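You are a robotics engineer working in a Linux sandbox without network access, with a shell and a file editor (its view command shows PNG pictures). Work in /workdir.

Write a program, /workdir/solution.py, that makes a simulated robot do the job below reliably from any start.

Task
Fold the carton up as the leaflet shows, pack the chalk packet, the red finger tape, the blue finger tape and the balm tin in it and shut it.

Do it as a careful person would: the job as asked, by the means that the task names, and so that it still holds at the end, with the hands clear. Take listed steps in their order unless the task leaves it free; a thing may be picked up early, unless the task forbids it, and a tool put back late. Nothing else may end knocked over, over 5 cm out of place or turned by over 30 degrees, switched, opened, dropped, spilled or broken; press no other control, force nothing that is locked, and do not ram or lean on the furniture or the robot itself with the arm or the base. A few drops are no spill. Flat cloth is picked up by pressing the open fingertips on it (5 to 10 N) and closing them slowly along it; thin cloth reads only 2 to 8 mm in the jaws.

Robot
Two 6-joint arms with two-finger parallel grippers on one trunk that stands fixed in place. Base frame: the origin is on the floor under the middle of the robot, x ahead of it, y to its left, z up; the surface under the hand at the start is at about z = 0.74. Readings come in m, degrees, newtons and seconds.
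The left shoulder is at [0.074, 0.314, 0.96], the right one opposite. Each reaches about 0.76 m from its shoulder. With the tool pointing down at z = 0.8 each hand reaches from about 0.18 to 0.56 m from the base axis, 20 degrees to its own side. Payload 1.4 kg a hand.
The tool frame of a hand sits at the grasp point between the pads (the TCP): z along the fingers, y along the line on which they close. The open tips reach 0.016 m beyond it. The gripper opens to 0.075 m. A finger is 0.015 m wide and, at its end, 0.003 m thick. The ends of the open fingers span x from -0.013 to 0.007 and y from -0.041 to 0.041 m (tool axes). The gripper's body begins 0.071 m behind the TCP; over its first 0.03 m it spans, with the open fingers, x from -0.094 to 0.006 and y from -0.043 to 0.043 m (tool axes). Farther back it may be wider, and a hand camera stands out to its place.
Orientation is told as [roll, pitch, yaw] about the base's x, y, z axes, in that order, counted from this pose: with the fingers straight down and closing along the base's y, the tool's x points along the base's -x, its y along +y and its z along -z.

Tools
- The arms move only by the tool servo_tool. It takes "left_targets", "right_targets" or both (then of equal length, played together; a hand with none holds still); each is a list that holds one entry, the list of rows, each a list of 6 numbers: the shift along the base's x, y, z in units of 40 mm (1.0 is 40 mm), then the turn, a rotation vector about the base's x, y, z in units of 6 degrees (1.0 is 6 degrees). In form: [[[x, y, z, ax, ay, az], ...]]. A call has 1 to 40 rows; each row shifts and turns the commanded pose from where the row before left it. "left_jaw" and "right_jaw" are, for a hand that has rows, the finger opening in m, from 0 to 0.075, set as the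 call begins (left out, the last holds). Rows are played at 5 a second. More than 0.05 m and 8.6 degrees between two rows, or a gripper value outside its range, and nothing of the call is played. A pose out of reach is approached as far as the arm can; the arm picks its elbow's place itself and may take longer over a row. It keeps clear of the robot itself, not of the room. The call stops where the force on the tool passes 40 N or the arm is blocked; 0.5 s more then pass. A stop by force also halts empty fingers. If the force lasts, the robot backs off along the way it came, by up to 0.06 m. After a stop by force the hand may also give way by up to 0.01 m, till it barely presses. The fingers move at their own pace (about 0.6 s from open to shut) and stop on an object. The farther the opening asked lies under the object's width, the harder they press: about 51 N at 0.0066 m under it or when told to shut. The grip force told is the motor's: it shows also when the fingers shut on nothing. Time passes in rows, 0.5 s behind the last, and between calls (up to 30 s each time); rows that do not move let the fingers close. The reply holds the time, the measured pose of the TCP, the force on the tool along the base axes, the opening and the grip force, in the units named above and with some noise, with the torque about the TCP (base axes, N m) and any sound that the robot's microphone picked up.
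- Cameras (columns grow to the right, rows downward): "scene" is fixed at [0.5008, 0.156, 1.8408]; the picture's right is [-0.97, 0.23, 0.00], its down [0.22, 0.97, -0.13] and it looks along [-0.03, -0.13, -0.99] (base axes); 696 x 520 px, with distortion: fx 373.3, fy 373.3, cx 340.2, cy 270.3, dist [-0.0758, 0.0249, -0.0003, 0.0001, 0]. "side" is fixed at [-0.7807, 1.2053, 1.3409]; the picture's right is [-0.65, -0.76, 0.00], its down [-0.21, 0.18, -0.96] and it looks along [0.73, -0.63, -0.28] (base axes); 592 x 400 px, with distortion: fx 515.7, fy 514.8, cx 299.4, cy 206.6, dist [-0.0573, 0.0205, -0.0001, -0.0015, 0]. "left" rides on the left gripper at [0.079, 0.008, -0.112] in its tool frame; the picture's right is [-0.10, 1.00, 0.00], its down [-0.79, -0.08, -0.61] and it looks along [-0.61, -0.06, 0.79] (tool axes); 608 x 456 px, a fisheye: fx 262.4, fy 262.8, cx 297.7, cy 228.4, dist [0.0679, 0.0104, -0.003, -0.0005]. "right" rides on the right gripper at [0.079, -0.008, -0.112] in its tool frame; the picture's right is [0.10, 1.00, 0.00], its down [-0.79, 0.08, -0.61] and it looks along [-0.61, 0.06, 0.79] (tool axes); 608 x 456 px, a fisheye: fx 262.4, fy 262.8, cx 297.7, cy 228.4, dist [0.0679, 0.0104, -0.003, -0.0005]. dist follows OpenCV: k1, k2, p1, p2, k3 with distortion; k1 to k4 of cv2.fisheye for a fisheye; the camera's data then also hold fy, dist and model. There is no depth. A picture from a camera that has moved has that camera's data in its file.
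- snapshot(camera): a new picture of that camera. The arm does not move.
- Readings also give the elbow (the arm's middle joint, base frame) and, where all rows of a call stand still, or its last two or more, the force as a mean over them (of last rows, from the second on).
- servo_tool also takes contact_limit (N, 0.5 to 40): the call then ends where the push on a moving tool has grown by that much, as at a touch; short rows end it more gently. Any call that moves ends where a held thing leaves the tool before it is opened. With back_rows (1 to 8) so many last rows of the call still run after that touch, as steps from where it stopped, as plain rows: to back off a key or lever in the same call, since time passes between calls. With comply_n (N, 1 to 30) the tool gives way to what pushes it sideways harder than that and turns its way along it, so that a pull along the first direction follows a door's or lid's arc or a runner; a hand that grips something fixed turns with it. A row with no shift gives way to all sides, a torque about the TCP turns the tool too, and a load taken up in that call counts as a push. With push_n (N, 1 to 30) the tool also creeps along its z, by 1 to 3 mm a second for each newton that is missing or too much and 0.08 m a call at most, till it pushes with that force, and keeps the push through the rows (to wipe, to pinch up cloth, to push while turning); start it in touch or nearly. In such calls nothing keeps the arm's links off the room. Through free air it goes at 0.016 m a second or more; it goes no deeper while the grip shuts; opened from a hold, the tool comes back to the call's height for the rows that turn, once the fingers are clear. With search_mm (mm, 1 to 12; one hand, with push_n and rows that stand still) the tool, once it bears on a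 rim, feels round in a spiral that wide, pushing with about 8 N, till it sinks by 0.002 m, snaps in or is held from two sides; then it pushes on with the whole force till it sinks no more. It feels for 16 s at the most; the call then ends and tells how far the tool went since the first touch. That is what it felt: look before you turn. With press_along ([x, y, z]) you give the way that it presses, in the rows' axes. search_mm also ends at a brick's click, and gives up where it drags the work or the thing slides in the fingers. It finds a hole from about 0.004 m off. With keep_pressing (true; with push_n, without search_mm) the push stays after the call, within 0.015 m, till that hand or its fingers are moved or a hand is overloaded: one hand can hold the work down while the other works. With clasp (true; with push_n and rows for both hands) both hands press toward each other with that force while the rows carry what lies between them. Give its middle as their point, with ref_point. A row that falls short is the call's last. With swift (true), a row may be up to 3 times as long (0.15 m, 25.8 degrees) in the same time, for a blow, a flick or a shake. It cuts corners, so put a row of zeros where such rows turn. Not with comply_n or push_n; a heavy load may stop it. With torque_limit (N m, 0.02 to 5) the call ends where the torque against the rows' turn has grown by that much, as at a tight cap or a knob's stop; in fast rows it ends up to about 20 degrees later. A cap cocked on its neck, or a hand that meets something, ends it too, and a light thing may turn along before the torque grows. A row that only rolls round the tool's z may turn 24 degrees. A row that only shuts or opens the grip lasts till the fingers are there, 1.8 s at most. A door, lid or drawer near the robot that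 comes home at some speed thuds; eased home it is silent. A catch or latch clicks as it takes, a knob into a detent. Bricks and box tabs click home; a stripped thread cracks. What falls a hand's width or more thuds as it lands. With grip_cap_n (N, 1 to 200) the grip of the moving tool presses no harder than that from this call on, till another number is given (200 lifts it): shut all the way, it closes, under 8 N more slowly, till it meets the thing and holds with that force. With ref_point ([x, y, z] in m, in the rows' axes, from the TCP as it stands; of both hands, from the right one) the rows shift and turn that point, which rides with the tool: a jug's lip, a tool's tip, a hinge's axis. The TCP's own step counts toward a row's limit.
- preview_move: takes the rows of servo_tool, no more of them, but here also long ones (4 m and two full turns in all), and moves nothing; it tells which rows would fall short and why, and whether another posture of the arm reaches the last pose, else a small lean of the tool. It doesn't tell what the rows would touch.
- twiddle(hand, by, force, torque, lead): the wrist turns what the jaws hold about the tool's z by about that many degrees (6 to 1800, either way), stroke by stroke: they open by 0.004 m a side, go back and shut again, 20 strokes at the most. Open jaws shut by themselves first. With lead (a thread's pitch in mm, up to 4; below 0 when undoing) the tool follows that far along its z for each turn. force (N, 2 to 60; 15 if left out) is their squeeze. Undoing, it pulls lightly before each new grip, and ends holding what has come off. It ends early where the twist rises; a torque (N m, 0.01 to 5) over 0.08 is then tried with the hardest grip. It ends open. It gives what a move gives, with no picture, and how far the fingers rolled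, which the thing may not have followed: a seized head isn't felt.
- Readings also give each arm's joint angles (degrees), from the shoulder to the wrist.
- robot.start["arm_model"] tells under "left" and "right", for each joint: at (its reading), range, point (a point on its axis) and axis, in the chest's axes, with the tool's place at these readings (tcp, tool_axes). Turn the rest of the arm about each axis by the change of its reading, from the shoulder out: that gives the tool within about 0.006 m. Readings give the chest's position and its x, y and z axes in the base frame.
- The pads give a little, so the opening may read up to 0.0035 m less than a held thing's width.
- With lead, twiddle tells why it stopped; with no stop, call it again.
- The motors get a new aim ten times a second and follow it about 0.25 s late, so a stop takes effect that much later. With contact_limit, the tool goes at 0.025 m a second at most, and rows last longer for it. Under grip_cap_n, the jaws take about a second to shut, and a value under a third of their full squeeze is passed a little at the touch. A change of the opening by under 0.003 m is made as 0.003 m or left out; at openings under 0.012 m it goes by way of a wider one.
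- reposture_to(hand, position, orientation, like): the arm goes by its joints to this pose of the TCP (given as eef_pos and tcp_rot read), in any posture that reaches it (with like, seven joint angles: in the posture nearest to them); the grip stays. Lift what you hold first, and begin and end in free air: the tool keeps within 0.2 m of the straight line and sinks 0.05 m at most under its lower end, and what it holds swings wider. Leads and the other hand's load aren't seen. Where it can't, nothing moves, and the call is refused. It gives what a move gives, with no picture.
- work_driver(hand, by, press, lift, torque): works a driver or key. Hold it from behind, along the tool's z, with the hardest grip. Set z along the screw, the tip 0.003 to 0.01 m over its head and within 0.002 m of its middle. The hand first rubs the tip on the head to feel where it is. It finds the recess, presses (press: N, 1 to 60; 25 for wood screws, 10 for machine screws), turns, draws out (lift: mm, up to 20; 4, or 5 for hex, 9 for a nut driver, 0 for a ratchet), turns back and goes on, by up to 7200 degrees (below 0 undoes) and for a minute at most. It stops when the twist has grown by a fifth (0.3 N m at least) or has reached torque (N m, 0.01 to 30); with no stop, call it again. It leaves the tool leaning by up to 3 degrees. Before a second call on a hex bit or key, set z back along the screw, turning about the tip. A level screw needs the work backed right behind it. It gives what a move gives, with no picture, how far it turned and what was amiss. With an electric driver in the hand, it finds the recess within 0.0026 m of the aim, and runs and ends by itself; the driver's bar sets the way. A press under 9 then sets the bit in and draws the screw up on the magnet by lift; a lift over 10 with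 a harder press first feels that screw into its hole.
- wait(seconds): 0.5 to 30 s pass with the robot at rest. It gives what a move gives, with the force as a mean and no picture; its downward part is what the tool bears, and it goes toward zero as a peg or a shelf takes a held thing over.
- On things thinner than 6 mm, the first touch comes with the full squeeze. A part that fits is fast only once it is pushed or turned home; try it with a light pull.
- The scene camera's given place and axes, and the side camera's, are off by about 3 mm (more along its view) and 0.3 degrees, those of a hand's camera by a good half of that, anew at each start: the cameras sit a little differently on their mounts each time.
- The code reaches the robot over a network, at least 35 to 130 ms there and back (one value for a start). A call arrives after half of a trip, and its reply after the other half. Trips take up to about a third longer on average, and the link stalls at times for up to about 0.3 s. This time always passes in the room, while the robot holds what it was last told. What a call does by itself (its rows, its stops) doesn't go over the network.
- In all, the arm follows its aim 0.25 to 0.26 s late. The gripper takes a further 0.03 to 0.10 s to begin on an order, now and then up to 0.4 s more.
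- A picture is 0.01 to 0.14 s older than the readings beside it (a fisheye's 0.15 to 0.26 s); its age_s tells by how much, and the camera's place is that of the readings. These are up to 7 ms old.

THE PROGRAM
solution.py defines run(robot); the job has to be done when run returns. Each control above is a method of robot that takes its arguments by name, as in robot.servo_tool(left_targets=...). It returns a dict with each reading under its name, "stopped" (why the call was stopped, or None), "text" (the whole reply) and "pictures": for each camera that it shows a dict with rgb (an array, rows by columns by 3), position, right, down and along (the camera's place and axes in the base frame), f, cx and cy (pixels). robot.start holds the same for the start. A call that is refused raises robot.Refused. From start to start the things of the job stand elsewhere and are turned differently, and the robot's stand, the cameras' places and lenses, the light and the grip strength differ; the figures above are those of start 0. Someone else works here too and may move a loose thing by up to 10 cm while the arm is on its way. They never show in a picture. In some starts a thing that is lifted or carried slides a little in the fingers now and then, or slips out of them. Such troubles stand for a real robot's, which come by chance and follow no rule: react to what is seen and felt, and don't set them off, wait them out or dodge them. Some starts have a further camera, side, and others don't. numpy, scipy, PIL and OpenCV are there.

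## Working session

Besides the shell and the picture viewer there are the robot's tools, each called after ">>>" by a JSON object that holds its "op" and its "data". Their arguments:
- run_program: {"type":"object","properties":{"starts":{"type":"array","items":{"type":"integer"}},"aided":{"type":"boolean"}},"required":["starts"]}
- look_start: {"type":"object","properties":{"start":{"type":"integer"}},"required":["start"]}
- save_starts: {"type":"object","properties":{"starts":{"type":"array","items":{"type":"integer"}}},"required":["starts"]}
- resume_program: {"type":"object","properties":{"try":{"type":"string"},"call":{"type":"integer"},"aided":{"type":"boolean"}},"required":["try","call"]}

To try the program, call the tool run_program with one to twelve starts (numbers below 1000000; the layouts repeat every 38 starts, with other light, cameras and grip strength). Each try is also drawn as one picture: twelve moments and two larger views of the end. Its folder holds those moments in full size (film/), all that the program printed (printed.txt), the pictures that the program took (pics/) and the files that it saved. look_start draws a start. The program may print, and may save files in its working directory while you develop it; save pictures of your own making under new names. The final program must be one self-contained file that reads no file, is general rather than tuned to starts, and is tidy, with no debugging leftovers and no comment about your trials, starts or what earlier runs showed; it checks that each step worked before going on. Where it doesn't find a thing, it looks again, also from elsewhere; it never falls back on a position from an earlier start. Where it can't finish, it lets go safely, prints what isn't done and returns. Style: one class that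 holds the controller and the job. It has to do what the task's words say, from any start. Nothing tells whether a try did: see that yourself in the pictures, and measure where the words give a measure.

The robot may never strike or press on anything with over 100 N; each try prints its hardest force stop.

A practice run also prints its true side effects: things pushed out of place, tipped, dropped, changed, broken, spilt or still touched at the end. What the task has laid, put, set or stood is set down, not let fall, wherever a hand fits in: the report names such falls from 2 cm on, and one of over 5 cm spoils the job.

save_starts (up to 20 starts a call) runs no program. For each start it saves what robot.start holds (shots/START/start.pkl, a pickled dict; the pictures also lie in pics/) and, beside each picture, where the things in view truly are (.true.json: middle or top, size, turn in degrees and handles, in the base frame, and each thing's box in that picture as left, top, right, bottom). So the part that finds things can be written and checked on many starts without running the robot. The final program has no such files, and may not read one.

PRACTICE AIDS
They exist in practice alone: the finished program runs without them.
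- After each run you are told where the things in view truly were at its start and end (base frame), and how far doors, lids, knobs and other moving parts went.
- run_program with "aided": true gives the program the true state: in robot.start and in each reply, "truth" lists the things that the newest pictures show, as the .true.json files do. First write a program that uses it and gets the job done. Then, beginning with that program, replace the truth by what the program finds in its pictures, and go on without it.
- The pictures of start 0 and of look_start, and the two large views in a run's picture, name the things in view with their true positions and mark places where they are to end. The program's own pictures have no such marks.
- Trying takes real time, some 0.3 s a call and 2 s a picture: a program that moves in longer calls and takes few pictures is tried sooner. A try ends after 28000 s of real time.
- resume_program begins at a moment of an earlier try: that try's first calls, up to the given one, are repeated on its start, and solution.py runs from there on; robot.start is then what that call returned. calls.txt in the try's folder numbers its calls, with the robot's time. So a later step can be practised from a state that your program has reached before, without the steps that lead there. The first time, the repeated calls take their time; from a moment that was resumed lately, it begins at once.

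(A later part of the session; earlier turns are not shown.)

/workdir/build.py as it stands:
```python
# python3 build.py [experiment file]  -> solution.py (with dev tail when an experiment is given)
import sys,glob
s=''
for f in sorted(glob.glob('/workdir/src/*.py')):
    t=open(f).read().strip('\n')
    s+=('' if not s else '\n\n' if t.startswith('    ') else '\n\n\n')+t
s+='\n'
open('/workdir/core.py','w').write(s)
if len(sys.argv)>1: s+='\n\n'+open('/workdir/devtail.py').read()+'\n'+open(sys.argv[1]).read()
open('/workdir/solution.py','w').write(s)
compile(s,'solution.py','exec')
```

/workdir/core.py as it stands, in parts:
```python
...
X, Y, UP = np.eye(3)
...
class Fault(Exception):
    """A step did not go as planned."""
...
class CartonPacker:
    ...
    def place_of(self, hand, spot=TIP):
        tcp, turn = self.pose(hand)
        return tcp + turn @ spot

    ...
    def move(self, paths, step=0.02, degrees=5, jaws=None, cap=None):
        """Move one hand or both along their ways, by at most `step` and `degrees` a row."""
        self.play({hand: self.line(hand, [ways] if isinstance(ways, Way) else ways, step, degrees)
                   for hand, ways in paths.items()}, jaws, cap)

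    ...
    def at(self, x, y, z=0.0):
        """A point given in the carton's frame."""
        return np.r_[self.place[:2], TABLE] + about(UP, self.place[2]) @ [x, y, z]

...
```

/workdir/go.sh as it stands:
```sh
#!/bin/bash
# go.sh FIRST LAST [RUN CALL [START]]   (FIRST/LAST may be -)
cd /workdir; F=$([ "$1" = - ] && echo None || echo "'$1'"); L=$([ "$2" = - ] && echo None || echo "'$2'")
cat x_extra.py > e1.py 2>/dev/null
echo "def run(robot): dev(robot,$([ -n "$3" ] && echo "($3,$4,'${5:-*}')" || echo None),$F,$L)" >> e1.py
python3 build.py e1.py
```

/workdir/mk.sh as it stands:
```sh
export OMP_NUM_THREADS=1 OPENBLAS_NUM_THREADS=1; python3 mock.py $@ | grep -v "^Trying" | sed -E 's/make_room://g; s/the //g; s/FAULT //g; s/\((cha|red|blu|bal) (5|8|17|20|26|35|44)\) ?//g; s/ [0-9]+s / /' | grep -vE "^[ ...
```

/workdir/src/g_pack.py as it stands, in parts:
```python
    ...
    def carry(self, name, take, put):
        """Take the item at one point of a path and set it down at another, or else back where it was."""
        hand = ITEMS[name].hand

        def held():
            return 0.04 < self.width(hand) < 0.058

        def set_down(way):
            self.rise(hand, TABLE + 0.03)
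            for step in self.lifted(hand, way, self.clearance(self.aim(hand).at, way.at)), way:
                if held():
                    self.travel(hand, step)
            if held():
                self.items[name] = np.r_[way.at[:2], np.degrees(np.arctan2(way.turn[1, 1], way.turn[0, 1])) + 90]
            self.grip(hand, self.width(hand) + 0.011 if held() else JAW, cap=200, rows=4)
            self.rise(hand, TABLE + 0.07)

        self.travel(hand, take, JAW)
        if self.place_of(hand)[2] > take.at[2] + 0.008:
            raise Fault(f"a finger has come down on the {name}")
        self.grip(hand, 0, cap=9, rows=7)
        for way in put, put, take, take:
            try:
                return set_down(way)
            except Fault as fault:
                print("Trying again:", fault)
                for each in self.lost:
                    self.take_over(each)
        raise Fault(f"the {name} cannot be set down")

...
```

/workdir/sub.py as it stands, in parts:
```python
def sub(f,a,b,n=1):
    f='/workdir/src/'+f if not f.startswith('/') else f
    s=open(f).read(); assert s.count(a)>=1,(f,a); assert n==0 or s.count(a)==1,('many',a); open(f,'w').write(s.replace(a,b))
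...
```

```bash
cd /workdir && cat src/f_fold.py
```

```text
    # ------------------------------------------------------------------ folding

    def crease(self, part, shift, camera):
        """The crease of a part whose parent lies flat, `shift` (x, y) along from its middle."""
        panel = PANELS[part]
        return Crease(self.at(*(panel.outward * panel.crease)[:2] + shift, CARD / 2),
                      about(UP, self.place[2]) @ panel.outward, panel.width, camera)

    def start_fold(self, hand, crease, angle, attempt):
        """Bend flat card up: the inner finger holds it down behind the crease, the outer one takes its edge, the hand rolls.

        The roll begins slowly: as the press goes over to the inner finger, the outer one slides up to the edge.
        """
        def heel(opening):
            return finger(level, -crease.out, opening + 0.002)

        def rolled(roll, force, share=1, closing=0):
            turn, opening = about(axis, roll) @ level, self.width(hand) - closing
            return Way(foot + turn @ (heel(opening * share) - heel(opening)), turn, force, heel(opening * share))

        def plan(lean):
            turn = slant(crease.camera, lean, crease.out, -2.7 + (0, -1.2, 1.2, -2.4, 2.4)[attempt % 5])
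            return [Way(foot, about(axis, roll) @ turn, press, finger(turn, -crease.out, JAW)) for roll in (0, 12, 24, 37)]

        axis, touch, press = np.cross(crease.out, UP), -13 * UP, -25 * UP - 3 * crease.out
        foot = crease.at - crease.out * (JAW - crease.width * cos(angle) - 0.005) + CARD / 2 * UP
        if foot[0] < self.edge + 0.03:
            raise OutOfReach(hand, self.edge + 0.038 - foot[0])
        level = self.choose(hand, map(plan, (0, 12, 22, 28)))[0].turn
        self.travel(hand, Way(foot + 0.009 * UP, about(axis, -2) @ level, spot=heel(JAW)), JAW)
        self.move({hand: [rolled(-2, touch / 2, 0), rolled(0, touch, 0.2)]}, step=0.004, degrees=0.4)
        self.grip(hand, 0.067, cap=200, rows=2)
        foot = np.r_[self.place_of(hand, heel(self.width(hand)))[:2], TABLE + CARD]
        ways = [rolled(4 * part, touch + (press - touch) * min(1, 3.5 * part), 0.2 + 0.8 * part, 0.002)
                for part in np.linspace(0, 1, 19)[1:]]
        self.move({hand: ways + [rolled(20, press, 1, 0.004), rolled(37, press, 1, 0.01)]},
                  degrees=2, jaws={hand: 0.035}, cap=13 + attempt % 4)
        self.move({hand: rolled(37, -5 * UP)}, jaws={hand: JAW}, cap=200)
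        self.move({hand: [raised(rolled(37, 0 * UP), TABLE + 0.007), raised(rolled(15, 0 * UP), TABLE + 0.063)]})

    def swing(self, hand, crease, start, end, press=0, seconds=0, tilts=(7, 1, -5), leans=(15, 25), opening=JAW):
        """Push started card over its crease with the outer finger's pad, and press it there for a while."""
        def contact(angle, tilt=0):
            inset = min(np.interp(angle, [60, 110], [0.010, 0.012]), crease.width * sin(min(angle, 90)) - 0.002)
            if angle < 86 - tilt:
                return crease.at + rising(out, angle) * crease.width - inset * (UP + out * sin(tilt))
            return crease.at + rising(out, angle) * (crease.width - inset) - rising(out, angle + 90) * CARD / 2

        def plan(tilt, lean):
            turn = slant(crease.camera, lean, -out, tilt)
            spot = finger(turn, out, opening) + 0.002 * X
            return [Way(contact(start, tilt) + out * 0.012, turn, spot=spot)] + [
                Way(contact(angle, tilt), turn, -rising(out, angle) * 5 * ramp(angle, 75, 35), spot) for angle in angles]

        out, last = crease.out, end - 15 * (press > 0)
        angles = np.linspace(start, last, 2 + int((last - start) / 16))
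        first, touch, *ways = self.choose(hand, (plan(tilt, lean) for tilt in tilts for lean in leans))
        self.travel(hand, first, opening)
        self.move({hand: touch}, step=0.01)
        self.lead(hand, [(way, rising(out, angle + 90)) for way, angle in zip(ways, angles[1:])],
                  0.21 / crease.width * ramp(start, 95, 45), 8 if press else 12)
        if press:
            self.move({hand: first._replace(at=contact(end), force=unit(rising(out, end + 90) - UP) * press)}, step=0.004)
        if seconds:
            self.call("wait", seconds=seconds)
        back = [crease.at + rising(out, angle) * (crease.width - 0.008) - rising(out, angle + 90) * CARD
                for angle in np.arange(end, 85, -12)]
        self.move({hand: [first._replace(at=at) for at in back + [crease.at + out * 0.012 + UP * 0.08]]}, step=0.015)

    def fold_sides(self):
        self.fold_side(-self.near)
        self.bring(max(self.bench[0], self.edge + 0.114))
        self.fold_side(self.near)

    def fold_side(self, sign):
        """Card springs back, so a side is folded well past upright, harder each time, till it stays."""
        hand, name = self.front, SIDE_NAMES[sign]
        side, press, unsure = f"{name} side", 12 if sign == self.near else 14.5, {}

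        def act(attempt):
            nonlocal press
            crease, angle = self.crease(side, (0, -0.023), self.outward(hand)), self.folds[side]
            if angle < 17:
                unsure[side] = 0, angle + 40
                self.withdraw(self.back)
                self.start_fold(hand, crease, angle, attempt)
                return
            press = min(20, press + np.clip(0.6 * (89 - angle), 1, 3) * (angle > 70))
            unsure.update({side: (10, 110), f"{name} front ear": (-50, 10), f"{name} back ear": (-50, 10)})
            self.hold(self.back, (0, 0.065, CARD), 30, 22)
            self.swing(hand, crease, min(angle, 75), 150, press, 15)

        self.fold(f"the {side} does not stay up", lambda: self.look_at_side(sign, unsure),
                  lambda: self.folds[side] > 86.5, act, 12)

    def look_at_side(self, sign, unsure):
        self.look(self.front, (0.04 * sign, -0.11), self.outward(self.front), unsure, 28)

    def fold_ears(self):
        self.bring_back()
        for hand in self.back, self.front:
            self.withdraw(self.other(hand))
            for sign in self.near, -self.near:
                self.fold_ear(hand, sign)
        for sign in -self.near, self.near:
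            self.right_side(sign)

    def right_side(self, sign):
        """A side that has sagged would hold its ears up in the way of the inner wall."""
        side, tries = f"{SIDE_NAMES[sign]} side", 0

        def act(_):
            nonlocal tries
            tries += 1
            self.hold(self.back, (0, 0.108, CARD), 30, 24)
            self.swing(self.front, self.crease(side, (0, -0.01), self.outward(self.front)), 72, 93 + 4 * tries)

        self.fold(f"the {side} sags", lambda: self.look_at_side(sign, {side: (66, 100)}),
                  lambda: self.folds[side] > 87.5 - 2 * tries, act, 6)

    def fold_ear(self, hand, sign):
        back = hand == self.back
        ear = f"{SIDE_NAMES[sign]} {'back' if back else 'front'} ear"
        end, gap = 1 if back else -1, 0.014

        def act(_):
            nonlocal gap
            self.hold(self.other(hand), *(((0, -0.05, CARD), 30, 15) if back else ((0, 0.108, CARD), 30, 24)))
            corner = self.at(sign * 0.0965, end * 0.078)
            axes = self.outward(hand), -sign * self.near * self.robotward
            if self.folds[ear] < 30:
                self.start_ear(hand, corner, *axes, self.folds[ear])
            else:
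                gap = max(0.007, gap - 0.004 * (self.folds[ear] > 65))
                self.squeeze_ear(hand, corner, *axes, min(self.folds[ear], 60), gap)

        self.fold(f"the {ear} does not stay in",
                  lambda: self.look(hand, (0.04 * sign, 0.11 * end), self.outward(hand), {ear: (-50, 120)}),
                  lambda: self.folds[ear] > 81, act, 8)

    def start_ear(self, hand, corner, ahead, inward, start):
        """Push an ear, which stands `ahead` from its corner, round to the inside with the outer finger's pad."""
        def plan(yaw, lean, tilt):
            ways = []
            for angle in np.r_[start - 17, start - 3, np.linspace(start + 5, 85, 10), 60, 30]:
                twist = np.interp(angle, [0, 50], [0, yaw])
                across = inward * cos(angle) - ahead * sin(angle)
                facing = inward * cos(twist) - ahead * sin(twist)
                turn = slant(ahead * cos(twist) + inward * sin(twist), lean, facing, tilt)
                ways.append(Way(corner + (ahead * cos(angle) + inward * sin(angle)) * 0.047
                                - across * np.interp(angle - twist, [0, 60], [0.0015, 0.007])
                                + UP * np.interp(angle, [0, 60], [0.012, 0.02]),
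                                turn, across * 2 * (1 < len(ways) < 12), finger(turn, -facing, 0.06)))
            return ways + [raised(ways[-1], TABLE + 0.065)]

        self.grip(hand, 0.06, cap=200, rows=3)
        ways = self.choose(hand, (plan(yaw, *tilts) for yaw in (35, 20, 5) for tilts in ((20, 8), (28, 8), (28, 3))))
        self.travel(hand, ways[0])
        self.move({hand: ways[1:12]}, step=0.012)
        self.move({hand: ways[12:]}, step=0.012)

    def squeeze_ear(self, hand, corner, ahead, inward, start, gap):
        """Draw an ear on round with the inner finger, and squeeze it toward its side till `gap` is left.

        The finger rises on the way, which keeps the ear's lower corner from digging in.
        """
        def plan(yaw, lean, tilt):
            ways = []
            for angle, opening in zip(angles, [0.055] * 5 + [0.05, 0.044, 0.034, gap]):
                twist = np.interp(angle, [40, 105], [yaw, 0])
                across = inward * cos(angle) - ahead * sin(angle)
                turn = slant(ahead * cos(twist) + inward * sin(twist), lean, X, tilt)
                ways.append(Way(corner - inward * 0.001 + (ahead * cos(angle) + inward * sin(angle)) * 0.041
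                                - across * 0.006 + UP * np.interp(angle, [start, 100], [0.015, 0.028]), turn,
                                across * np.interp(angle, [start, 70, 100, 130], [0, 1.5, 1.5, 0]),
                                finger(turn, inward, opening + 0.004)))
            return ways

        angles = [start - 25, start, 65, 80, 100, 115, 130, 145, 180 - np.degrees(np.arcsin((gap - 0.006) / 0.041))]
        self.grip(hand, 0.055, cap=200, rows=3)
        ways = self.choose(hand, (plan(yaw, *tilts) for yaw in (30, 15, 0)
                                  for tilts in ((20, 0), (28, 0), (20, -6), (28, 6), (28, 12))))
        self.travel(hand, ways[0])
        self.move({hand: ways[1:5]}, step=0.012)
        self.move({hand: ways[5:7]}, step=0.008, jaws={hand: 0.044})
        self.move({hand: ways[7:]}, step=0.008, jaws={hand: gap})
        self.move({hand: raised(ways[-1], TABLE + 0.067)}, step=0.008, jaws={hand: gap + 0.012})

    def fold_front(self):
        """The inner wall is started first, so that a finger gets under it and it leads the roll."""
        hand, clicks, unsure, pressed = self.front, self.clicks, {}, False

        def bent(*parts):
            return sum(self.folds[part] for part in parts)

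        def look():
            if self.clicks > clicks:
                unsure.clear()
                self.folds.update({"front wall": 90, "wall top": 88, "inner wall": 92})
            self.look(hand, (0, -0.12), self.robotward, unsure)

        def act(attempt):
            nonlocal pressed
            pressed = bent("front wall") > 80 and not pressed       # only the rolled-in inner wall keeps it so upright
            if pressed:
                self.press_wall_top()
            elif bent("front wall") < 20 and bent("wall top", "inner wall") < 18:
                unsure["inner wall"] = 0, 50
                self.hold(self.back, (0, 0.108, CARD), 30, 24)
                crease = Crease(self.at(0.028 * self.near, -0.134, CARD / 2), -self.lidward, 0.05, self.robotward)
                self.start_fold(hand, crease, bent("wall top", "inner wall"), attempt)
            else:
                flat = bent("front wall") < 20
                unsure.update({"front wall": (0, 100), "inner wall": (0, bent("inner wall") + 12 if flat else 120)})
                self.hold(self.back, (0.01 * self.near, 0.01, CARD), 18, 22)
                if flat:
                    self.lift_front()
                    self.folds["front wall"] = 45
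                else:
                    self.roll_front()
                    self.folds.update({"front wall": 90, "wall top": 70, "inner wall": 105})

        self.fold("the inner wall's tabs do not click in", look, lambda: pressed and self.clicks > clicks, act, 18)

    def lift_front(self):
        """Get a finger under the inner wall's raised edge and push the front wall up past upright."""
        hand, out = self.front, -self.lidward
        bends = np.cumsum([self.folds[part] for part in ("front wall", "wall top", "inner wall")])
        widths = np.array([PANELS[part].width for part in ("front wall", "wall top", "inner wall")])
        length = widths @ (cos(bends) - sin(bends)) + 0.0045
        turn = slant(self.robotward, 0, -out, 45)
        spot = finger(turn, out, JAW)
        self.travel(hand, Way(self.at(0, -0.0935 - widths @ cos(bends), 0.005), turn, spot=spot), JAW)
        self.move({hand: Way(self.at(0, -0.0815 - length, 0.005), turn, -out * 2, spot)}, step=0.01)
        self.move({hand: [Way(self.at(0, -0.0815) + rising(out, angle) * np.interp(angle, [4, 30, 100], [length, 0.072, 0.07]),
                              turn, rising(out, angle + 90) * 3.5 * min(1, angle / 20)
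                              - rising(out, angle) * 2 * ramp(angle, 60, 30), spot)
                          for angle in np.linspace(8, 105, 16)]}, step=0.01)
        self.move({hand: [Way(self.at(0, y, z), turn, spot=spot) for y, z in ((-0.11, 0.07), (-0.15, 0.075), (-0.17, 0.12))]})

    def roll_front(self):
        """Roll the inner wall over the ears with the inner finger, close to its crease, and squeeze it upright."""
        hand, inward = self.front, self.lidward

        def way(y, z, opening, force=0 * UP, tilt=25):
            turn = slant(self.robotward, 0, inward, tilt)
            return Way(self.at(0, y, z), turn, force, finger(turn, inward, opening + 0.002))

        def rolling(bend, wall, opening, force):
            top = np.clip(bend - 33, 0, 90)
            return way(-0.0815 - 0.0492 * cos(wall) + 0.0067 * sin(top) + 0.013 * sin(bend) - 0.002 * cos(bend),
                       0.0015 + 0.0492 * sin(wall) + 0.0067 * cos(top) + 0.013 * cos(bend) + 0.002 * sin(bend),
                       opening, force)

        if self.folds["wall top"] + self.folds["inner wall"] < 50:
            opening, push = 0.045, 0
            self.travel(hand, way(-0.15, 0.068, opening), opening)
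            self.move({hand: [way(-0.12, 0.068, opening), rolling(20, 90, opening, rising(inward, -10) * 4)]}, step=0.01)
            for bend, force in (45, 11), (65, 13):
                self.move({hand: rolling(bend, 90, opening, rising(inward, -bend) * force)}, step=0.005)
        else:       # card that is bent already would slide from under the inner finger, so the outer one raises the wall
            self.travel(hand, way(-0.15, 0.064, 0.037, tilt=45), 0.037)
            self.lead(hand, [(way(y, 0.064, 0.037, tilt=45), inward) for y in (-0.1, -0.08, -0.066, -0.056)], 1, 6, slack=0.003)
            opening, push = 0.028, 3
        for more in 0, 3, 6, 9:
            pressing = rolling(82, 88, opening, (push + more) * inward - (14 + more) * UP)
            self.move({hand: pressing}, step=0.005, jaws={hand: opening})
            if self.place_of(hand, pressing.spot)[2] < TABLE + 0.051:
                break
        else:
            self.rise(hand, TABLE + 0.1)
            raise Fault("the inner wall does not go over the ears")
        self.move({hand: rolling(90, 88, 0.026, -14 * UP)}, step=0.005, jaws={hand: 0.026})
        for z, tilt in (0.044, 22), (0.036, 15), (0.026, 8):
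            self.move({hand: way(-0.083 + 0.026 * cos(tilt), z, 0.026, -13 * UP, tilt)}, step=0.005)
        for z, opening in (0.02, 0.016), (0.016, 0.009):
            self.move({hand: Way(self.at(0, -0.078, z), slant(self.robotward), -8 * UP)}, step=0.006, jaws={hand: opening})
        self.grip(hand, 0.009, rows=4)
        self.move({hand: Way(self.at(0, -0.078, 0.012), slant(self.robotward))})
        for opening in 0.03, 0.06:
            self.grip(hand, opening, rows=4)
        self.rise(hand, TABLE + 0.1)

    def press_wall_top(self):
        """Press the rolled wall down over each of its tabs, so that they click into the base."""
        hand, turn = self.front, slant(self.outward(self.front))
        self.withdraw(self.back)
        for x in -0.04, 0.04:
            self.travel(hand, Way(self.at(x, -0.078, 0.06), turn), 0)
            for force in 7, 16, 26:
                self.move({hand: Way(self.at(x, -0.078, 0.053), turn, -force * UP)})

    def crease_lid(self):
        """The wings and the flap need the table behind the lid, so they are creased while it lies flat."""
        for sign in -self.near, self.near:
            self.crease_wing(sign)
        self.bring_back()
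        self.crease_flap()

    def crease_wing(self, sign):
        hand, wing, unsure = self.back, f"{SIDE_NAMES[sign]} wing", {}

        def act(attempt):
            angle = self.folds[wing]
            if angle < 17:
                unsure[wing] = 0, angle + 45
                self.withdraw(self.front)
                self.start_fold(hand, self.crease(wing, (0, 0.22), self.lidward), angle, attempt)
            else:
                unsure[wing] = 10, 110
                self.hold(self.front, (0, 0.16, CARD), 30, 22)
                self.swing(hand, self.crease(wing, (0, 0.245), self.lidward), min(angle, 75), 168, 14, 10 * (angle > 70))

        self.fold(f"the lid's {wing} does not stay up", lambda: self.look(hand, (0.05 * sign, 0.27), self.lidward, unsure, 22),
                  lambda: self.folds[wing] > 88.5, act, 10)

    def crease_flap(self):
        """The flap is left short of square: its spring against the front wall is what keeps the lid shut."""
        hand, end, unsure = self.back, 112, {}

        def act(attempt):
            nonlocal end
            crease, angle = self.crease("flap", (0, 0), self.robotward), self.folds["flap"]
            if angle < 17:
                unsure["flap"] = 0, angle + 40
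                self.withdraw(self.front)
                self.start_fold(hand, crease, angle, attempt)
            else:
                unsure["flap"] = 10, 90
                end = min(140, end + (56 - angle) / 0.6 * (angle > 38))
                self.hold(self.front, (0, 0.195, CARD), 30, 22)
                self.swing(hand, crease, angle, end, tilts=[35], leans=(0, 12), opening=0.04)

        self.fold("the flap does not stay up", lambda: self.look(hand, (0.05 * self.near, 0.3), self.robotward, unsure),
                  lambda: self.folds["flap"] > 49, act, 10)

    def fold_back(self):
        unsure = {}

        def act(_):
            self.hold(self.front, (0, -0.01, CARD), 20, 22)
            if self.folds["back wall"] < 10:
                unsure["back wall"] = 0, 30
                self.lift_lid()
            else:
                unsure["back wall"] = 6, 60
                self.push_back_wall()

        turn = slant(self.robotward, 0, -self.lidward, 20)
        self.persist("the back wall does not come up",
                     lambda: self.peer(self.back, Way(self.at(0.07 * self.near, 0.3, 0.17), turn), unsure),
                     lambda: self.folds["back wall"] > 28, act, 6)

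    def lift_lid(self):
        """Lift the lid by its near wing, so that it stays high enough for a finger to get under it."""
        hand, lidward, turn = self.back, self.lidward, slant(self.lidward)

        def way(angle, force=0):
            at = self.at(0.09 * self.near, 0.0815, CARD / 2) + rising(lidward, angle) * 0.12 + rising(lidward, angle + 90) * 0.018
            return Way(at, turn, force * (rising(lidward, angle + 90) * 2.5 + rising(lidward, angle) * 2))

        self.travel(hand, way(self.folds["back wall"]), 0.04)
        self.grip(hand, 0, cap=10)
        self.move({hand: [way(angle, 1) for angle in np.arange(8, 61, 8.5)]}, step=0.01)
        self.move({hand: [way(angle) for angle in (50, 40, 30)]}, step=0.01)
        self.grip(hand, 0.04, cap=200)
        self.move({hand: Way(way(30).at + 0.07 * UP - 0.03 * lidward, turn)})

    def on_lid(self, wall, lid, distance):
        """A point of the lid's outside and the way to push there, with the back wall and the lid at these angles."""
        inward = rising(self.lidward, wall + lid + 90)
        return (self.at(0, 0.0815, CARD / 2) + rising(self.lidward, wall) * 0.049
                + rising(self.lidward, wall + lid) * distance - inward * 0.002), inward

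    def push_back_wall(self):
        """Push the lid up from below till the back wall stands, and hold it so till the crease has set."""
        hand, lidward = self.back, self.lidward
        turn = slant(self.robotward, 0, -lidward, 45)
        spot = finger(turn, lidward, JAW)
        under = self.on_lid(self.folds["back wall"], self.folds["lid"], 0.153)[0]
        under[2] = max(TABLE + 0.006, under[2] - 0.028)
        self.travel(hand, Way(under + lidward * 0.04, turn, spot=spot), JAW)
        self.move({hand: Way(under - lidward * 0.018, turn, spot=spot)}, step=0.015)
        steps = [self.on_lid(angle, 5, 0.128) for angle in (*range(15, 86, 10), 93)]
        self.lead(hand, [(Way(at, turn, spot=spot), inward) for at, inward in steps], 1.5, 5)
        self.call("wait", seconds=15)
        self.move({hand: [Way(self.on_lid(angle, 0, 0.128)[0], turn, spot=spot) for angle in range(80, 29, -10)]}, step=0.01)
        self.move({hand: Way(self.at(0, 0.32, 0.1), turn, spot=spot)})
        self.folds["back wall"] = 42
```

```bash
cd /workdir && grep -n "ITEMS = " -A12 src/a_shape.py; cat sub.py; cat > ed.py <<'EOF'
from sub import *
sub('g_pack.py','''        if self.place_of(hand)[2] > take.at[2] + 0.008:
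            raise Fault(f"a finger has come down on the {name}")
''','''        if self.place_of(hand)[2] > take.at[2] + 0.005:       # an outstretched arm sticks on its way down
            self.move({hand: take._replace(force=-3 * UP)})
            if self.place_of(hand)[2] > take.at[2] + 0.009:
                raise Fault(f"a finger has come down on the {name}")
''')
EOF
python3 ed.py; ./go.sh - - ; (timeout 560 ./mk.sh 2>&1 | tail -30)
```

```text
81:ITEMS = {
82-    "chalk packet": Item([("white", prism(strip(-0.025, 0.025, 0.0375), 0, 0.024)),
83-                          ("blue", prism(strip(-0.025, -0.008, 0.0375), 0.024, 0.024))],
84-                         0.024, 0.045, False, "left", (-0.041, -0.029)),
85-    "red finger tape": Item(ring("red"), 0.02, 0.024, True, "left", (0.043, -0.03)),
86-    "blue finger tape": Item(ring("blue"), 0.02, 0.024, True, "right", (-0.038, 0.033)),
87-    "balm tin": Item([("green", prism(disc(0.025), 0, 0.02))], 0.02, 0.025, True, "right", (0.038, 0.033))}
88-
89-
90-def hangs_on(part, other):
91-    return part == other or part is not None and hangs_on(PANELS[part].parent, other)
92-
93-
def sub(f,a,b,n=1):
    f='/workdir/src/'+f if not f.startswith('/') else f
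    s=open(f).read(); assert s.count(a)>=1,(f,a); assert n==0 or s.count(a)==1,('many',a); open(f,'w').write(s.replace(a,b))
def between(f,a,b,new):
    f='/workdir/src/'+f if not f.startswith('/') else f
    s=open(f).read(); i=s.index(a); j=s.index(b,i+1) if b else len(s); open(f,'w').write(s[:i]+new+s[j:])
8: fold_sides:table -0.003 fold_front:table -0.003 crease_lid:table -0.004 
9: fold_sides:table -0.003 fold_front:table -0.003 crease_lid:table -0.004 
10: fold_sides:table -0.003 fold_front:table -0.003 crease_lid:table -0.003 
11: fold_sides:table -0.003 [sides 0.469] fold_front:table -0.003 crease_lid:table -0.003 [e_lid 0.462] 
12: fold_sides:table -0.003 [sides 0.414] fold_front:table -0.003 crease_lid:table -0.003 
13: fold_sides:table -0.003 fold_front:table -0.003 crease_lid:table -0.003 
14: fold_sides:table -0.003 fold_front:table -0.003 crease_lid:table -0.003 
15: fold_sides:table -0.003 fold_front:table -0.003 crease_lid:table -0.003 
16: fold_sides:table -0.003 fold_front:table -0.003 crease_lid:table -0.003 
17: get_bearings:chest l [0.27 0.02 0.96] fold_sides:table -0.003 fold_front:table -0.003 crease_lid:table -0.003 
18: fold_sides:table -0.003 fold_front:table -0.003 crease_lid:table -0.003 
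19: fold_sides:table -0.003 [sides 0.464] fold_sides:left hand cannot reach [0.386 0.081 0.743] ['act', 'start_fold', 'start_fold'] fold_front:table -0.003 crease_lid:table -0.003 [e_lid 0.459] (draw) (draw) (bal 48) 
20: get_bearings:chest l [0.23 0.48 1.02] fold_sides:table -0.003 [sides 0.419] fold_front:table -0.004 crease_lid:table -0.003 
21: fold_sides:table -0.004 fold_front:table -0.004 crease_lid:table -0.003 
22: fold_sides:table -0.003 fold_front:table -0.003 crease_lid:table -0.003 
23: fold_sides:table -0.003 fold_front:table -0.003 crease_lid:table -0.003 
24: fold_sides:table -0.003 fold_front:table -0.003 crease_lid:table -0.004 
25: fold_sides:table -0.003 fold_sides:left hand cannot reach [0.316 0.073 0.743] ['act', 'start_fold', 'start_fold'] [_ears 0.380] fold_front:table -0.004 crease_lid:table -0.003 
26: fold_sides:table -0.003 fold_front:table -0.003 crease_lid:table -0.004 (cha 51) 
27: fold_sides:table -0.003 fold_front:table -0.003 crease_lid:table -0.003 
28: fold_sides:table -0.003 fold_front:table -0.003 crease_lid:table -0.003 
29: fold_sides:table -0.003 fold_front:table -0.003 crease_lid:table -0.003 
30: fold_sides:table -0.003 fold_front:table -0.003 crease_lid:table -0.003 
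31: fold_sides:table -0.003 [sides 0.414] fold_front:table -0.003 crease_lid:table -0.003 (blu 48) 
32: fold_sides:table -0.003 fold_front:table -0.003 crease_lid:table -0.003 (cha 48) 
33: fold_sides:table -0.003 fold_front:table -0.003 crease_lid:table -0.003 
34: fold_sides:table -0.003 [sides 0.469] fold_front:table -0.003 crease_lid:table -0.003 [e_lid 0.448] [e_lid 0.462] 
35: fold_sides:table -0.003 fold_front:table -0.003 crease_lid:table -0.003 
36: fold_sides:table -0.003 fold_front:table -0.003 crease_lid:table -0.003 
37: fold_sides:table -0.003 [sides 0.464] fold_front:table -0.003 crease_lid:table -0.003 [e_lid 0.446] [e_lid 0.458] 
```

```bash
cd /workdir && cat mk.sh; wc -l mock.py; sed -n 1,200p mock.py | cut -c1-220
```

```text
export OMP_NUM_THREADS=1 OPENBLAS_NUM_THREADS=1; python3 mock.py $@ | grep -v "^Trying" | sed -E 's/make_room://g; s/the //g; s/FAULT //g; s/\((cha|red|blu|bal) (5|8|17|20|26|35|44)\) ?//g; s/ [0-9]+s / /' | grep -vE "^[0-9]+: $" | cut -c1-${W:-230}
100 mock.py
# kinematic mock: no physics, truth for vision; reports Faults and hull conflicts
import sys,json,pickle,traceback
from off import *
import os; SEED=int(os.environ.get('SEED',0))
class Ref(Exception): pass
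class Mock(CartonPacker):
    def __init__(s,n):
        class R: start=pickle.load(open(f'/workdir/shots/{n}/start.pkl','rb')); Refused=Ref
        s.w={h:JAW for h in HANDS}; s.n=n; s.out=[]; s.rowsn=0; s.stage=''; s.carrying=None; s.seenw=set(); s.ready=False
        super().__init__(R); s.ready=True; s.rng=np.random.default_rng(n+SEED)
        for a in s.arms.values(): a.error=s.rng.normal(size=len(ARM_ERROR))*ARM_ERROR*.8
        d=json.load(open(f'/workdir/shots/{n}/pics/000_scene.true.json')); T=d if isinstance(d,list) else d['things']
        for c in 'side','left','right':
            try: d=json.load(open(f'/workdir/shots/{n}/pics/000_{c}.true.json')); T+=d if isinstance(d,list) else d['things']
            except FileNotFoundError: pass
        s.true={}
        for t in T:
            if 'centre' not in t or 'yaw' not in t: continue
            k=t['name']; k=('red ' if t['centre'][1]>0 else 'blue ')+k if k=='finger tape' else k
            s.true.setdefault(k,np.r_[t['centre'][:2],t['yaw']])
    def joints(s,h): return s.arms[h].goal if s.ready else super().joints(h)
    def load(s,h): return np.zeros(6)
    def width(s,h): return s.w[h]
    def call(s,control,**a):
        if control=='snapshot': return s.robot.start
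        return dict(text='',stopped=None)
    def peer(s,*a):
        super().peer(*a); return s.view('scene') if s.stage=='shut' else None
    def view(s,c): return super().view(c) if c=='scene' or s.stage=='get_bearings' else None
    def note(s,v,u): pass
    def bring(s,x):
        if x not in (s.bench[0],s.first_bench[0]): s.out.append(f'[{s.stage[-5:]} {x:.3f}]')
        super().bring(x); s.place=np.r_[x,s.bench[1:]]+s.rng.uniform(-1,1,3)*[.006,.012,2.5]
    def warn(s,*a):
        k=(s.stage,a[0])
        if k not in s.seenw: s.seenw.add(k); s.out.append(f'{s.stage}:'+' '.join(str(x) for x in a))
    def send(s,commands,extras):
        for h,cs in commands.items():
            s.arms[h].command=cs[-1]; s.rowsn+=len(cs)/len(commands)+3/len(commands)
            if h+'_jaw' in extras: s.w[h]=max(extras[h+'_jaw'],.048 if s.carrying else 0)
    def play(s,plans,*a,**k):
        for h,plan in plans.items():
            for r in plan:
                tcp,turn=s.true_pose(h,r[:6]); H=hull(Way(tcp,turn,spot=np.zeros(3))); H[[0,5]]=tcp+(np.array([[0,1,0],[0,-1,0]])*(s.w[h]/2+.003)+TIP)@turn.T
                if H[:,1].min()<s.wall: s.warn('wall',round(H[:,1].min()-s.wall,3))
                if not s.clear_of_room(Way(tcp,turn,spot=np.zeros(3))): s.warn('room',h[0],tcp.round(2))
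                if H[:,2].min()<TABLE-.002: s.warn('table',round(H[:,2].min()-TABLE,3))
                if (tcp+GRIPPER_CORNERS@turn.T)[:,0].min()<CHEST_FRONT-.005: s.warn('chest',h[0],tcp.round(2))
                if r[2]<np.radians(22): s.warn('stretch',h[0],tcp.round(2))
                for name,p in s.items.items():
                    if name!=s.carrying and name not in s.inbox and any(np.linalg.norm(q[:2]-p[:2])<ITEMS[name].radius+.004 and q[2]<TABLE+.028 for q in H): s.warn('hit '+name[:4],h[0])
        super().play(plans,*a,**k)
    inbox=()
    def survey(s):
        super().survey(); s.edge=.16 if s.n in(4,9,25) else s.edge; s.ground=(TABLE_GRID[...,0]>s.edge)&(TABLE_GRID[...,0]<s.edge+.55)&(TABLE_GRID[...,1]>s.wall); s.place=s.true['carton'].copy(); s.items={k:s.true[k].cop
        if s.n==4: s.leaflet=TABLE_GRID[(TABLE_GRID[...,0]>.54)&(TABLE_GRID[...,0]<.75)&(abs(TABLE_GRID[...,1])<.22)]
        for k in ITEMS: s.items.setdefault(k,np.array([.33,.45,0]))
    def find_item(s,v,name,c,span,cell):
        if v is not None: return super().find_item(v,name,c,span,cell)
        return (1,s.items[name]) if np.linalg.norm(s.items[name][:2]-c[:2])<span else (0,None)
    def calibrate(s,hand,spread):
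        for k in range(12): s.move({hand:s.viewpoint(hand,spread,k<5)},step=.025,degrees=7)
        return True
    def recover(s):
        x=sys.exc_info()[1]
        if x and not(isinstance(x,OutOfReach) and traceback.extract_tb(x.__traceback__)[0].name=='act_or_slide'): s.warn('FAULT',x,[f.name for f in traceback.extract_tb(x.__traceback__)][2:5]); s.carrying=None
        super().recover()
    def carry(s,name,take,put):
        s.carrying=name; s.out.append(f"({name[:3]} {np.degrees(np.arccos(-take.turn[2,2])):.0f})"); super().carry(name,take,put); s.carrying=None
        if np.linalg.norm(put.at[:2]-s.place[:2])<.07: s.inbox=(*s.inbox,name)
    def draw_near(s,name): s.carrying=name; s.out.append('(draw)'); super().draw_near(name); s.carrying=None
    def which(s,c):
        return min(('right side','left side','inner wall','right wing','left wing','flap'),key=lambda p:abs((c.at-s.at(0,0))@(about(UP,s.place[2])@PANELS[p].outward)-PANELS[p].crease)+(('wing' in p)!=((c.at-s.at(0,0))@s.
    def start_fold(s,h,c,*a): super().start_fold(h,c,*a); s.folds[s.which(c)]=22
    def swing(s,h,c,*a,**k): super().swing(h,c,*a,**k); p=s.which(c); s.folds[p]=56 if p=='flap' else 92
    def fold_ear(s,hand,sign): s.ear=f"{SIDE_NAMES[sign]} {'back' if hand==s.back else 'front'} ear"; super().fold_ear(hand,sign)
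    def right_side(s,sign): s.folds[f'{SIDE_NAMES[sign]} side']=82; super().right_side(sign)
    def start_ear(s,*a): super().start_ear(*a); s.folds[s.ear]=45
    def squeeze_ear(s,*a): super().squeeze_ear(*a); s.folds[s.ear]=88
    def lift_front(s): super().lift_front(); s.folds['front wall']=45
    def roll_front(s):
        s.place_of=lambda *a:np.zeros(3)
        try: super().roll_front()
        finally: del s.place_of
    def press_wall_top(s): super().press_wall_top(); s.clicks+=2
    def lift_lid(s): super().lift_lid(); s.folds['back wall']=18
    def work(s):
        for name,step in s.steps():
            s.stage=step.__name__
            try: step()
            except Fault as f: s.out.append(f'GAVE UP {f}'); break
def one(n):
    c=Mock(n)
    try: c.work()
    except Exception as x: c.out.append(repr(x)+str([(f.name,f.lineno) for f in traceback.extract_tb(x.__traceback__)][-3:]))
    return f'{n}: {c.rowsn/5:.0f}s '+' '.join(c.out)
if __name__=='__main__':
    from multiprocessing import Pool
    with Pool() as p:
        for r in p.imap(one,[int(a) for a in sys.argv[1:]] or range(38)): print(r[:420],flush=True)
```

```bash
cd /workdir && cat > ed.py <<'EOF'
from sub import *
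sub('f_fold.py','for roll in (0, 12, 24, 37)]','for roll in (-2.5, 12, 24, 37)]')
EOF
python3 ed.py; ./go.sh - - ; sed -i 's/| grep -vE "^\[0-9\]+: \$"/| sed -E "s\/[a-z_]+:table -0.00[34] ?\/\/g" | grep -vE "^[0-9]+: $"/' mk.sh; cat mk.sh; (timeout 560 ./mk.sh 0 1 2 3 4 5 6 7 19 25 2>&1 | tail -30)
```

```text
export OMP_NUM_THREADS=1 OPENBLAS_NUM_THREADS=1; python3 mock.py $@ | grep -v "^Trying" | sed -E 's/make_room://g; s/the //g; s/FAULT //g; s/\((cha|red|blu|bal) (5|8|17|20|26|35|44)\) ?//g; s/ [0-9]+s / /' | sed -E "s/[a-z_]+:table -0.00[34] ?//g" | grep -vE "^[0-9]+: $" | cut -c1-${W:-230}
5: [sides 0.414] (blu 51) 
19: [sides 0.464] [e_lid 0.459] (draw) (draw) (bal 48) 
25: [_ears 0.380] 
```

>>> {"op": "run_program", "data": {"starts": [46,48,51,52,54,55,56,59,61,62], "aided": true}}

```text
start 46: the program ran to its end; ended at 1935 s after 1862 calls; force stops 0; side effects: none; picture: runs/108_start46/film.png
truly, at the start (base frame, m): carton middle [0.515, 0.076, 0.741], turned -176.0 degrees; chalk packet middle [0.652, 0.35, 0.752], turned -10.0 degrees; carton inside top [0.515, 0.074, 0.743], turned -176.0 degrees; finger tape middle [0.522, 0.323, 0.75], turned 134.0 degrees; finger tape middle [0.655, -0.326, 0.75], turned -70.0 degrees; balm tin middle [0.456, -0.3, 0.75], turned -130.0 degrees; carton right back ear middle [0.401, -0.038, 0.741], turned to 0.0 degrees (shut 90.0, open 0.0); carton right lid wing middle [0.418, -0.141, 0.741], turned to 0.0 degrees (shut 90.0, open 0.0); carton right side middle [0.394, 0.068, 0.741], turned to 0.0 degrees (shut 90.0, open 0.0); carton back wall middle [0.522, -0.03, 0.741], turned to -0.0 degrees (shut 90.0, open 0.0); carton lid middle [0.529, -0.131, 0.741], turned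 to 0.0 degrees (shut 90.0, open 0.0); carton lid flap middle [0.535, -0.227, 0.741], turned to 0.0 degrees (shut 90.0, open 0.0); carton right front ear middle [0.387, 0.175, 0.741], turned to -0.0 degrees (shut 90.0, open 0.0); carton left lid wing middle [0.64, -0.126, 0.741], turned to 0.0 degrees (shut 90.0, open 0.0); carton left back ear middle [0.643, -0.021, 0.741], turned to 0.0 degrees (shut 90.0, open 0.0); carton front wall middle [0.508, 0.182, 0.741], turned to -0.0 degrees (shut 90.0, open 0.0)
truly, at the end (base frame, m): carton middle [0.421, 0.07, 0.741], turned -179.0 degrees; chalk packet middle [0.381, 0.04, 0.755], turned 1.0 degrees; carton inside top [0.422, 0.069, 0.743], turned -179.0 degrees; finger tape middle [0.464, 0.038, 0.753], turned 45.0 degrees; finger tape middle [0.387, 0.111, 0.753], turned 17.0 degrees; balm tin middle [0.462, 0.099, 0.753], turned -39.0 degrees; carton right front ear middle [0.353, 0.147, 0.766], turned to 89.6 degrees (shut 90.0, open 0.0); carton wall top middle [0.42, 0.149, 0.791], turned to 89.7 degrees (shut 90.0, open 0.0); carton front wall middle [0.42, 0.152, 0.766], turned to 89.4 degrees (shut 90.0, open 0.0); carton inner wall middle [0.42, 0.145, 0.766], turned to 89.5 degrees (shut 90.0, open 0.0); carton lid flap middle [0.42, 0.14, 0.764], turned to 84.9 degrees (shut 90.0, open 0.0); carton right side middle [0.325, 0.068, 0.766], turned to 91.0 degrees (shut 90.0, open 0.0); carton left front ear middle [0.487, 0.15, 0.766], turned to 89.6 degrees (shut 90.0, open 0.0); carton right lid wing middle [0.33, 0.064, 0.768], turned to 90.6 degrees (shut 90.0, open 0.0); carton lid middle [0.422, 0.063, 0.787], turned to 94.8 degrees (shut 90.0, open 0.0); carton right back ear middle [0.355,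 -0.01, 0.765], turned to 89.5 degrees (shut 90.0, open 0.0)
truly, parts that move: carton right back ear turns from 90 (shut) to 0 (open) degrees: 0 at the start, -68.5 to 164.9 on the way, 89.5 at the end; carton right lid wing turns from 90 (shut) to 0 (open) degrees: 0 at the start, 0 to 172 on the way, 90.6 at the end; carton right side turns from 90 (shut) to 0 (open) degrees: 0 at the start, 0 to 157.7 on the way, 91 at the end; carton back wall turns from 90 (shut) to 0 (open) degrees: -0 at the start, -0.1 to 90.5 on the way, 87.1 at the end; carton lid turns from 90 (shut) to 0 (open) degrees: 0 at the start, -1.5 to 94.8 on the way, 94.8 at the end; carton lid flap turns from 90 (shut) to 0 (open) degrees: 0 at the start, 0 to 112.1 on the way, 84.9 at the end; carton right front ear turns from 90 (shut) to 0 (open) degrees: -0 at the start, -68.6 to 166.6 on the way, 89.6 at the end; carton left lid wing turns from 90 (shut) to 0 (open) degrees: 0 at the start, 0 to 172 on the way, 95.1 at the end

start 48: the program ran to its end; ended at 1748 s after 1726 calls; force stops 1, the hardest at 40 N; side effects: none; picture: runs/108_start48/film.png
truly, at the start (base frame, m): carton middle [0.383, 0.034, 0.741], turned 155.0 degrees; chalk packet middle [0.304, 0.444, 0.752], turned -4.0 degrees; carton inside top [0.382, 0.033, 0.743], turned 155.0 degrees; finger tape middle [0.431, 0.382, 0.75], turned 37.0 degrees; finger tape middle [0.505, -0.341, 0.75], turned -109.0 degrees; balm tin middle [0.438, -0.436, 0.75], turned -32.0 degrees; carton right front ear middle [0.32, 0.183, 0.741], turned to -0.0 degrees (shut 90.0, open 0.0); carton front wall middle [0.429, 0.13, 0.741], turned to -0.0 degrees (shut 90.0, open 0.0); carton wall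 top middle [0.441, 0.156, 0.741], turned to -0.0 degrees (shut 90.0, open 0.0); carton lid middle [0.294, -0.153, 0.741], turned to 0.0 degrees (shut 90.0, open 0.0); carton inner wall middle [0.452, 0.18, 0.741], turned to -0.0 degrees (shut 90.0, open 0.0); carton right side middle [0.274, 0.086, 0.741], turned to 0.0 degrees (shut 90.0, open 0.0); carton back wall middle [0.338, -0.062, 0.741], turned to -0.0 degrees (shut 90.0, open 0.0); carton right lid wing middle [0.193, -0.108, 0.741], turned to 0.0 degrees (shut 90.0, open 0.0); carton lid flap middle [0.253, -0.24, 0.741], turned to 0.0 degrees (shut 90.0, open 0.0); carton left lid wing middle [0.393, -0.203, 0.741], turned to 0.0 degrees (shut 90.0, open 0.0)
truly, at the end (base frame, m): carton middle [0.386, 0.077, 0.741], turned 177.0 degrees; chalk packet middle [0.348, 0.053, 0.755], turned -3.0 degrees; carton inside top [0.386, 0.075, 0.743], turned 177.0 degrees; finger tape middle [0.427, 0.045, 0.753], turned -68.0 degrees; finger tape middle [0.349, 0.117, 0.753], turned -17.0 degrees; balm tin middle [0.43, 0.107, 0.753], turned 74.0 degrees; carton right front ear middle [0.323, 0.159, 0.766], turned to 89.6 degrees (shut 90.0, open 0.0); carton wall top middle [0.39, 0.155, 0.791], turned to 90.3 degrees (shut 90.0, open 0.0); carton front wall middle [0.39, 0.159, 0.766], turned to 89.4 degrees (shut 90.0, open 0.0); carton inner wall middle [0.39, 0.152, 0.766], turned to 88.9 degrees (shut 90.0, open 0.0); carton lid flap middle [0.39, 0.147, 0.768], turned to 86.3 degrees (shut 90.0, open 0.0); carton left front ear middle [0.458, 0.152, 0.766], turned to 89.6 degrees (shut 90.0, open 0.0); carton right side middle [0.29, 0.082, 0.766], turned to 89.7 degrees (shut 90.0, open 0.0); carton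 right lid wing middle [0.294, 0.078, 0.77], turned to 90.1 degrees (shut 90.0, open 0.0); carton lid middle [0.386, 0.07, 0.789], turned to 93.4 degrees (shut 90.0, open 0.0); carton left lid wing middle [0.477, 0.068, 0.77], turned to 94.1 degrees (shut 90.0, open 0.0)
truly, parts that move: carton right front ear turns from 90 (shut) to 0 (open) degrees: -0 at the start, -73.1 to 165.7 on the way, 89.6 at the end; carton front wall turns from 90 (shut) to 0 (open) degrees: -0 at the start, -0.3 to 91.6 on the way, 89.4 at the end; carton wall top turns from 90 (shut) to 0 (open) degrees: -0 at the start, -0.2 to 97.1 on the way, 90.3 at the end; carton lid turns from 90 (shut) to 0 (open) degrees: 0 at the start, -1.7 to 94.9 on the way, 93.4 at the end; carton inner wall turns from 90 (shut) to 0 (open) degrees: -0 at the start, -0 to 109.1 on the way, 88.9 at the end; carton right side turns from 90 (shut) to 0 (open) degrees: 0 at the start, 0 to 159.1 on the way, 89.7 at the end; carton back wall turns from 90 (shut) to 0 (open) degrees: -0 at the start, -0.1 to 90.5 on the way, 87.5 at the end; carton right lid wing turns from 90 (shut) to 0 (open) degrees: 0 at the start, 0 to 172 on the way, 90.1 at the end
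Trying again: stopped in row 3 (left hand): the force on the tool passed its limit at 40 N (the readings are from after the stop); the commanded pose is now the measured one
Trying again: the inner wall does not go over the ears

start 51: the program ran to its end; ended at 1758 s after 1533 calls; force stops 0; side effects: none; picture: runs/108_start51/film.png
truly, at the start (base frame, m): carton middle [0.461, 0.008, 0.741], turned 152.0 degrees; chalk packet middle [0.629, 0.253, 0.752], turned -139.0 degrees; carton inside top [0.46, 0.006, 0.743], turned 152.0 degrees; finger tape middle [0.589, 0.423, 0.75], turned 62.0 degrees; finger tape middle [0.525, -0.35, 0.75], turned 165.0 degrees; balm tin middle [0.452, -0.462, 0.75], turned -152.0 degrees; carton right lid wing middle [0.264, -0.125, 0.741], turned to 0.0 degrees (shut 90.0, open 0.0); carton lid middle [0.363, -0.175, 0.741], turned to -0.0 degrees (shut 90.0, open 0.0); carton right back ear middle [0.304, -0.028, 0.741], turned to 0.0 degrees (shut 90.0, open 0.0); carton back wall middle [0.41, -0.086, 0.741], turned to -0.0 degrees (shut 90.0, open 0.0); carton lid flap middle [0.317, -0.26, 0.741], turned to 0.0 degrees (shut 90.0, open 0.0); carton left lid wing middle [0.459, -0.23, 0.741], turned to 0.0 degrees (shut 90.0, open 0.0); carton right side middle [0.354, 0.065, 0.741], turned to 0.0 degrees (shut 90.0, open 0.0); carton left back ear middle [0.517, -0.142, 0.741], turned to 0.0 degrees (shut 90.0, open 0.0); carton left side middle [0.567, -0.049, 0.741], turned to 0.0 degrees (shut 90.0, open 0.0); carton right front ear middle [0.405, 0.16, 0.741], turned to -0.0 degrees (shut 90.0, open 0.0)
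truly, at the end (base frame, m): carton middle [0.411, 0.06, 0.741], turned 179.0 degrees; chalk packet middle [0.368, 0.03, 0.755], turned 179.0 degrees; carton inside top [0.411, 0.059, 0.743], turned 179.0 degrees; finger tape middle [0.453, 0.028, 0.753], turned -43.0 degrees; finger tape middle [0.525, -0.35, 0.75], turned 165.0 degrees; balm tin middle [0.452, -0.462, 0.75], turned -152.0 degrees; carton lid flap middle [0.406, -0.192, 0.872], turned to 51.5 degrees (shut 90.0, open 0.0); carton right lid wing middle [0.316, -0.117, 0.828], turned to 90.7 degrees (shut 90.0, open 0.0); carton right front ear middle [0.345, 0.14, 0.766], turned to 89.6 degrees (shut 90.0, open 0.0); carton lid middle [0.407, -0.126, 0.811], turned to -1.4 degrees (shut 90.0, open 0.0); carton wall top middle [0.412, 0.139, 0.791], turned to 89.0 degrees (shut 90.0, open 0.0); carton front wall middle [0.412, 0.142, 0.766], turned to 89.4 degrees (shut 90.0, open 0.0); carton inner wall middle [0.412, 0.135, 0.767], turned to 90.2 degrees (shut 90.0, open 0.0); carton left lid wing middle [0.498, -0.12, 0.828], turned to 95.4 degrees (shut 90.0, open 0.0); carton left front ear middle [0.48, 0.137, 0.766], turned to 89.6 degrees (shut 90.0, open 0.0); carton right side middle [0.314, 0.062, 0.766], turned to 90.0 degrees (shut 90.0, open 0.0)
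truly, parts that move: carton right lid wing turns from 90 (shut) to 0 (open) degrees: 0 at the start, 0 to 172 on the way, 90.7 at the end; carton lid turns from 90 (shut) to 0 (open) degrees: -0 at the start, -1.7 to 9.2 on the way, -1.4 at the end; carton right back ear turns from 90 (shut) to 0 (open) degrees: 0 at the start, -72.4 to 163.5 on the way, 85.6 at the end; carton back wall turns from 90 (shut) to 0 (open) degrees: -0 at the start, -0.1 to 90 on the way, 34.3 at the end; carton lid flap turns from 90 (shut) to 0 (open) degrees: 0 at the start, 0 to 107.6 on the way, 51.5 at the end; carton left lid wing turns from 90 (shut) to 0 (open) degrees: 0 at the start, 0 to 172 on the way, 95.4 at the end; carton right side turns from 90 (shut) to 0 (open) degrees: 0 at the start, 0 to 158.9 on the way, 90 at the end; carton left back ear turns from 90 (shut) to 0 (open) degrees: 0 at the start, -26 to 164.9 on the way, 87.3 at the end
Trying again: the carton does not look as expected
Trying again: the carton does not look as expected
Trying again: the carton does not look as expected
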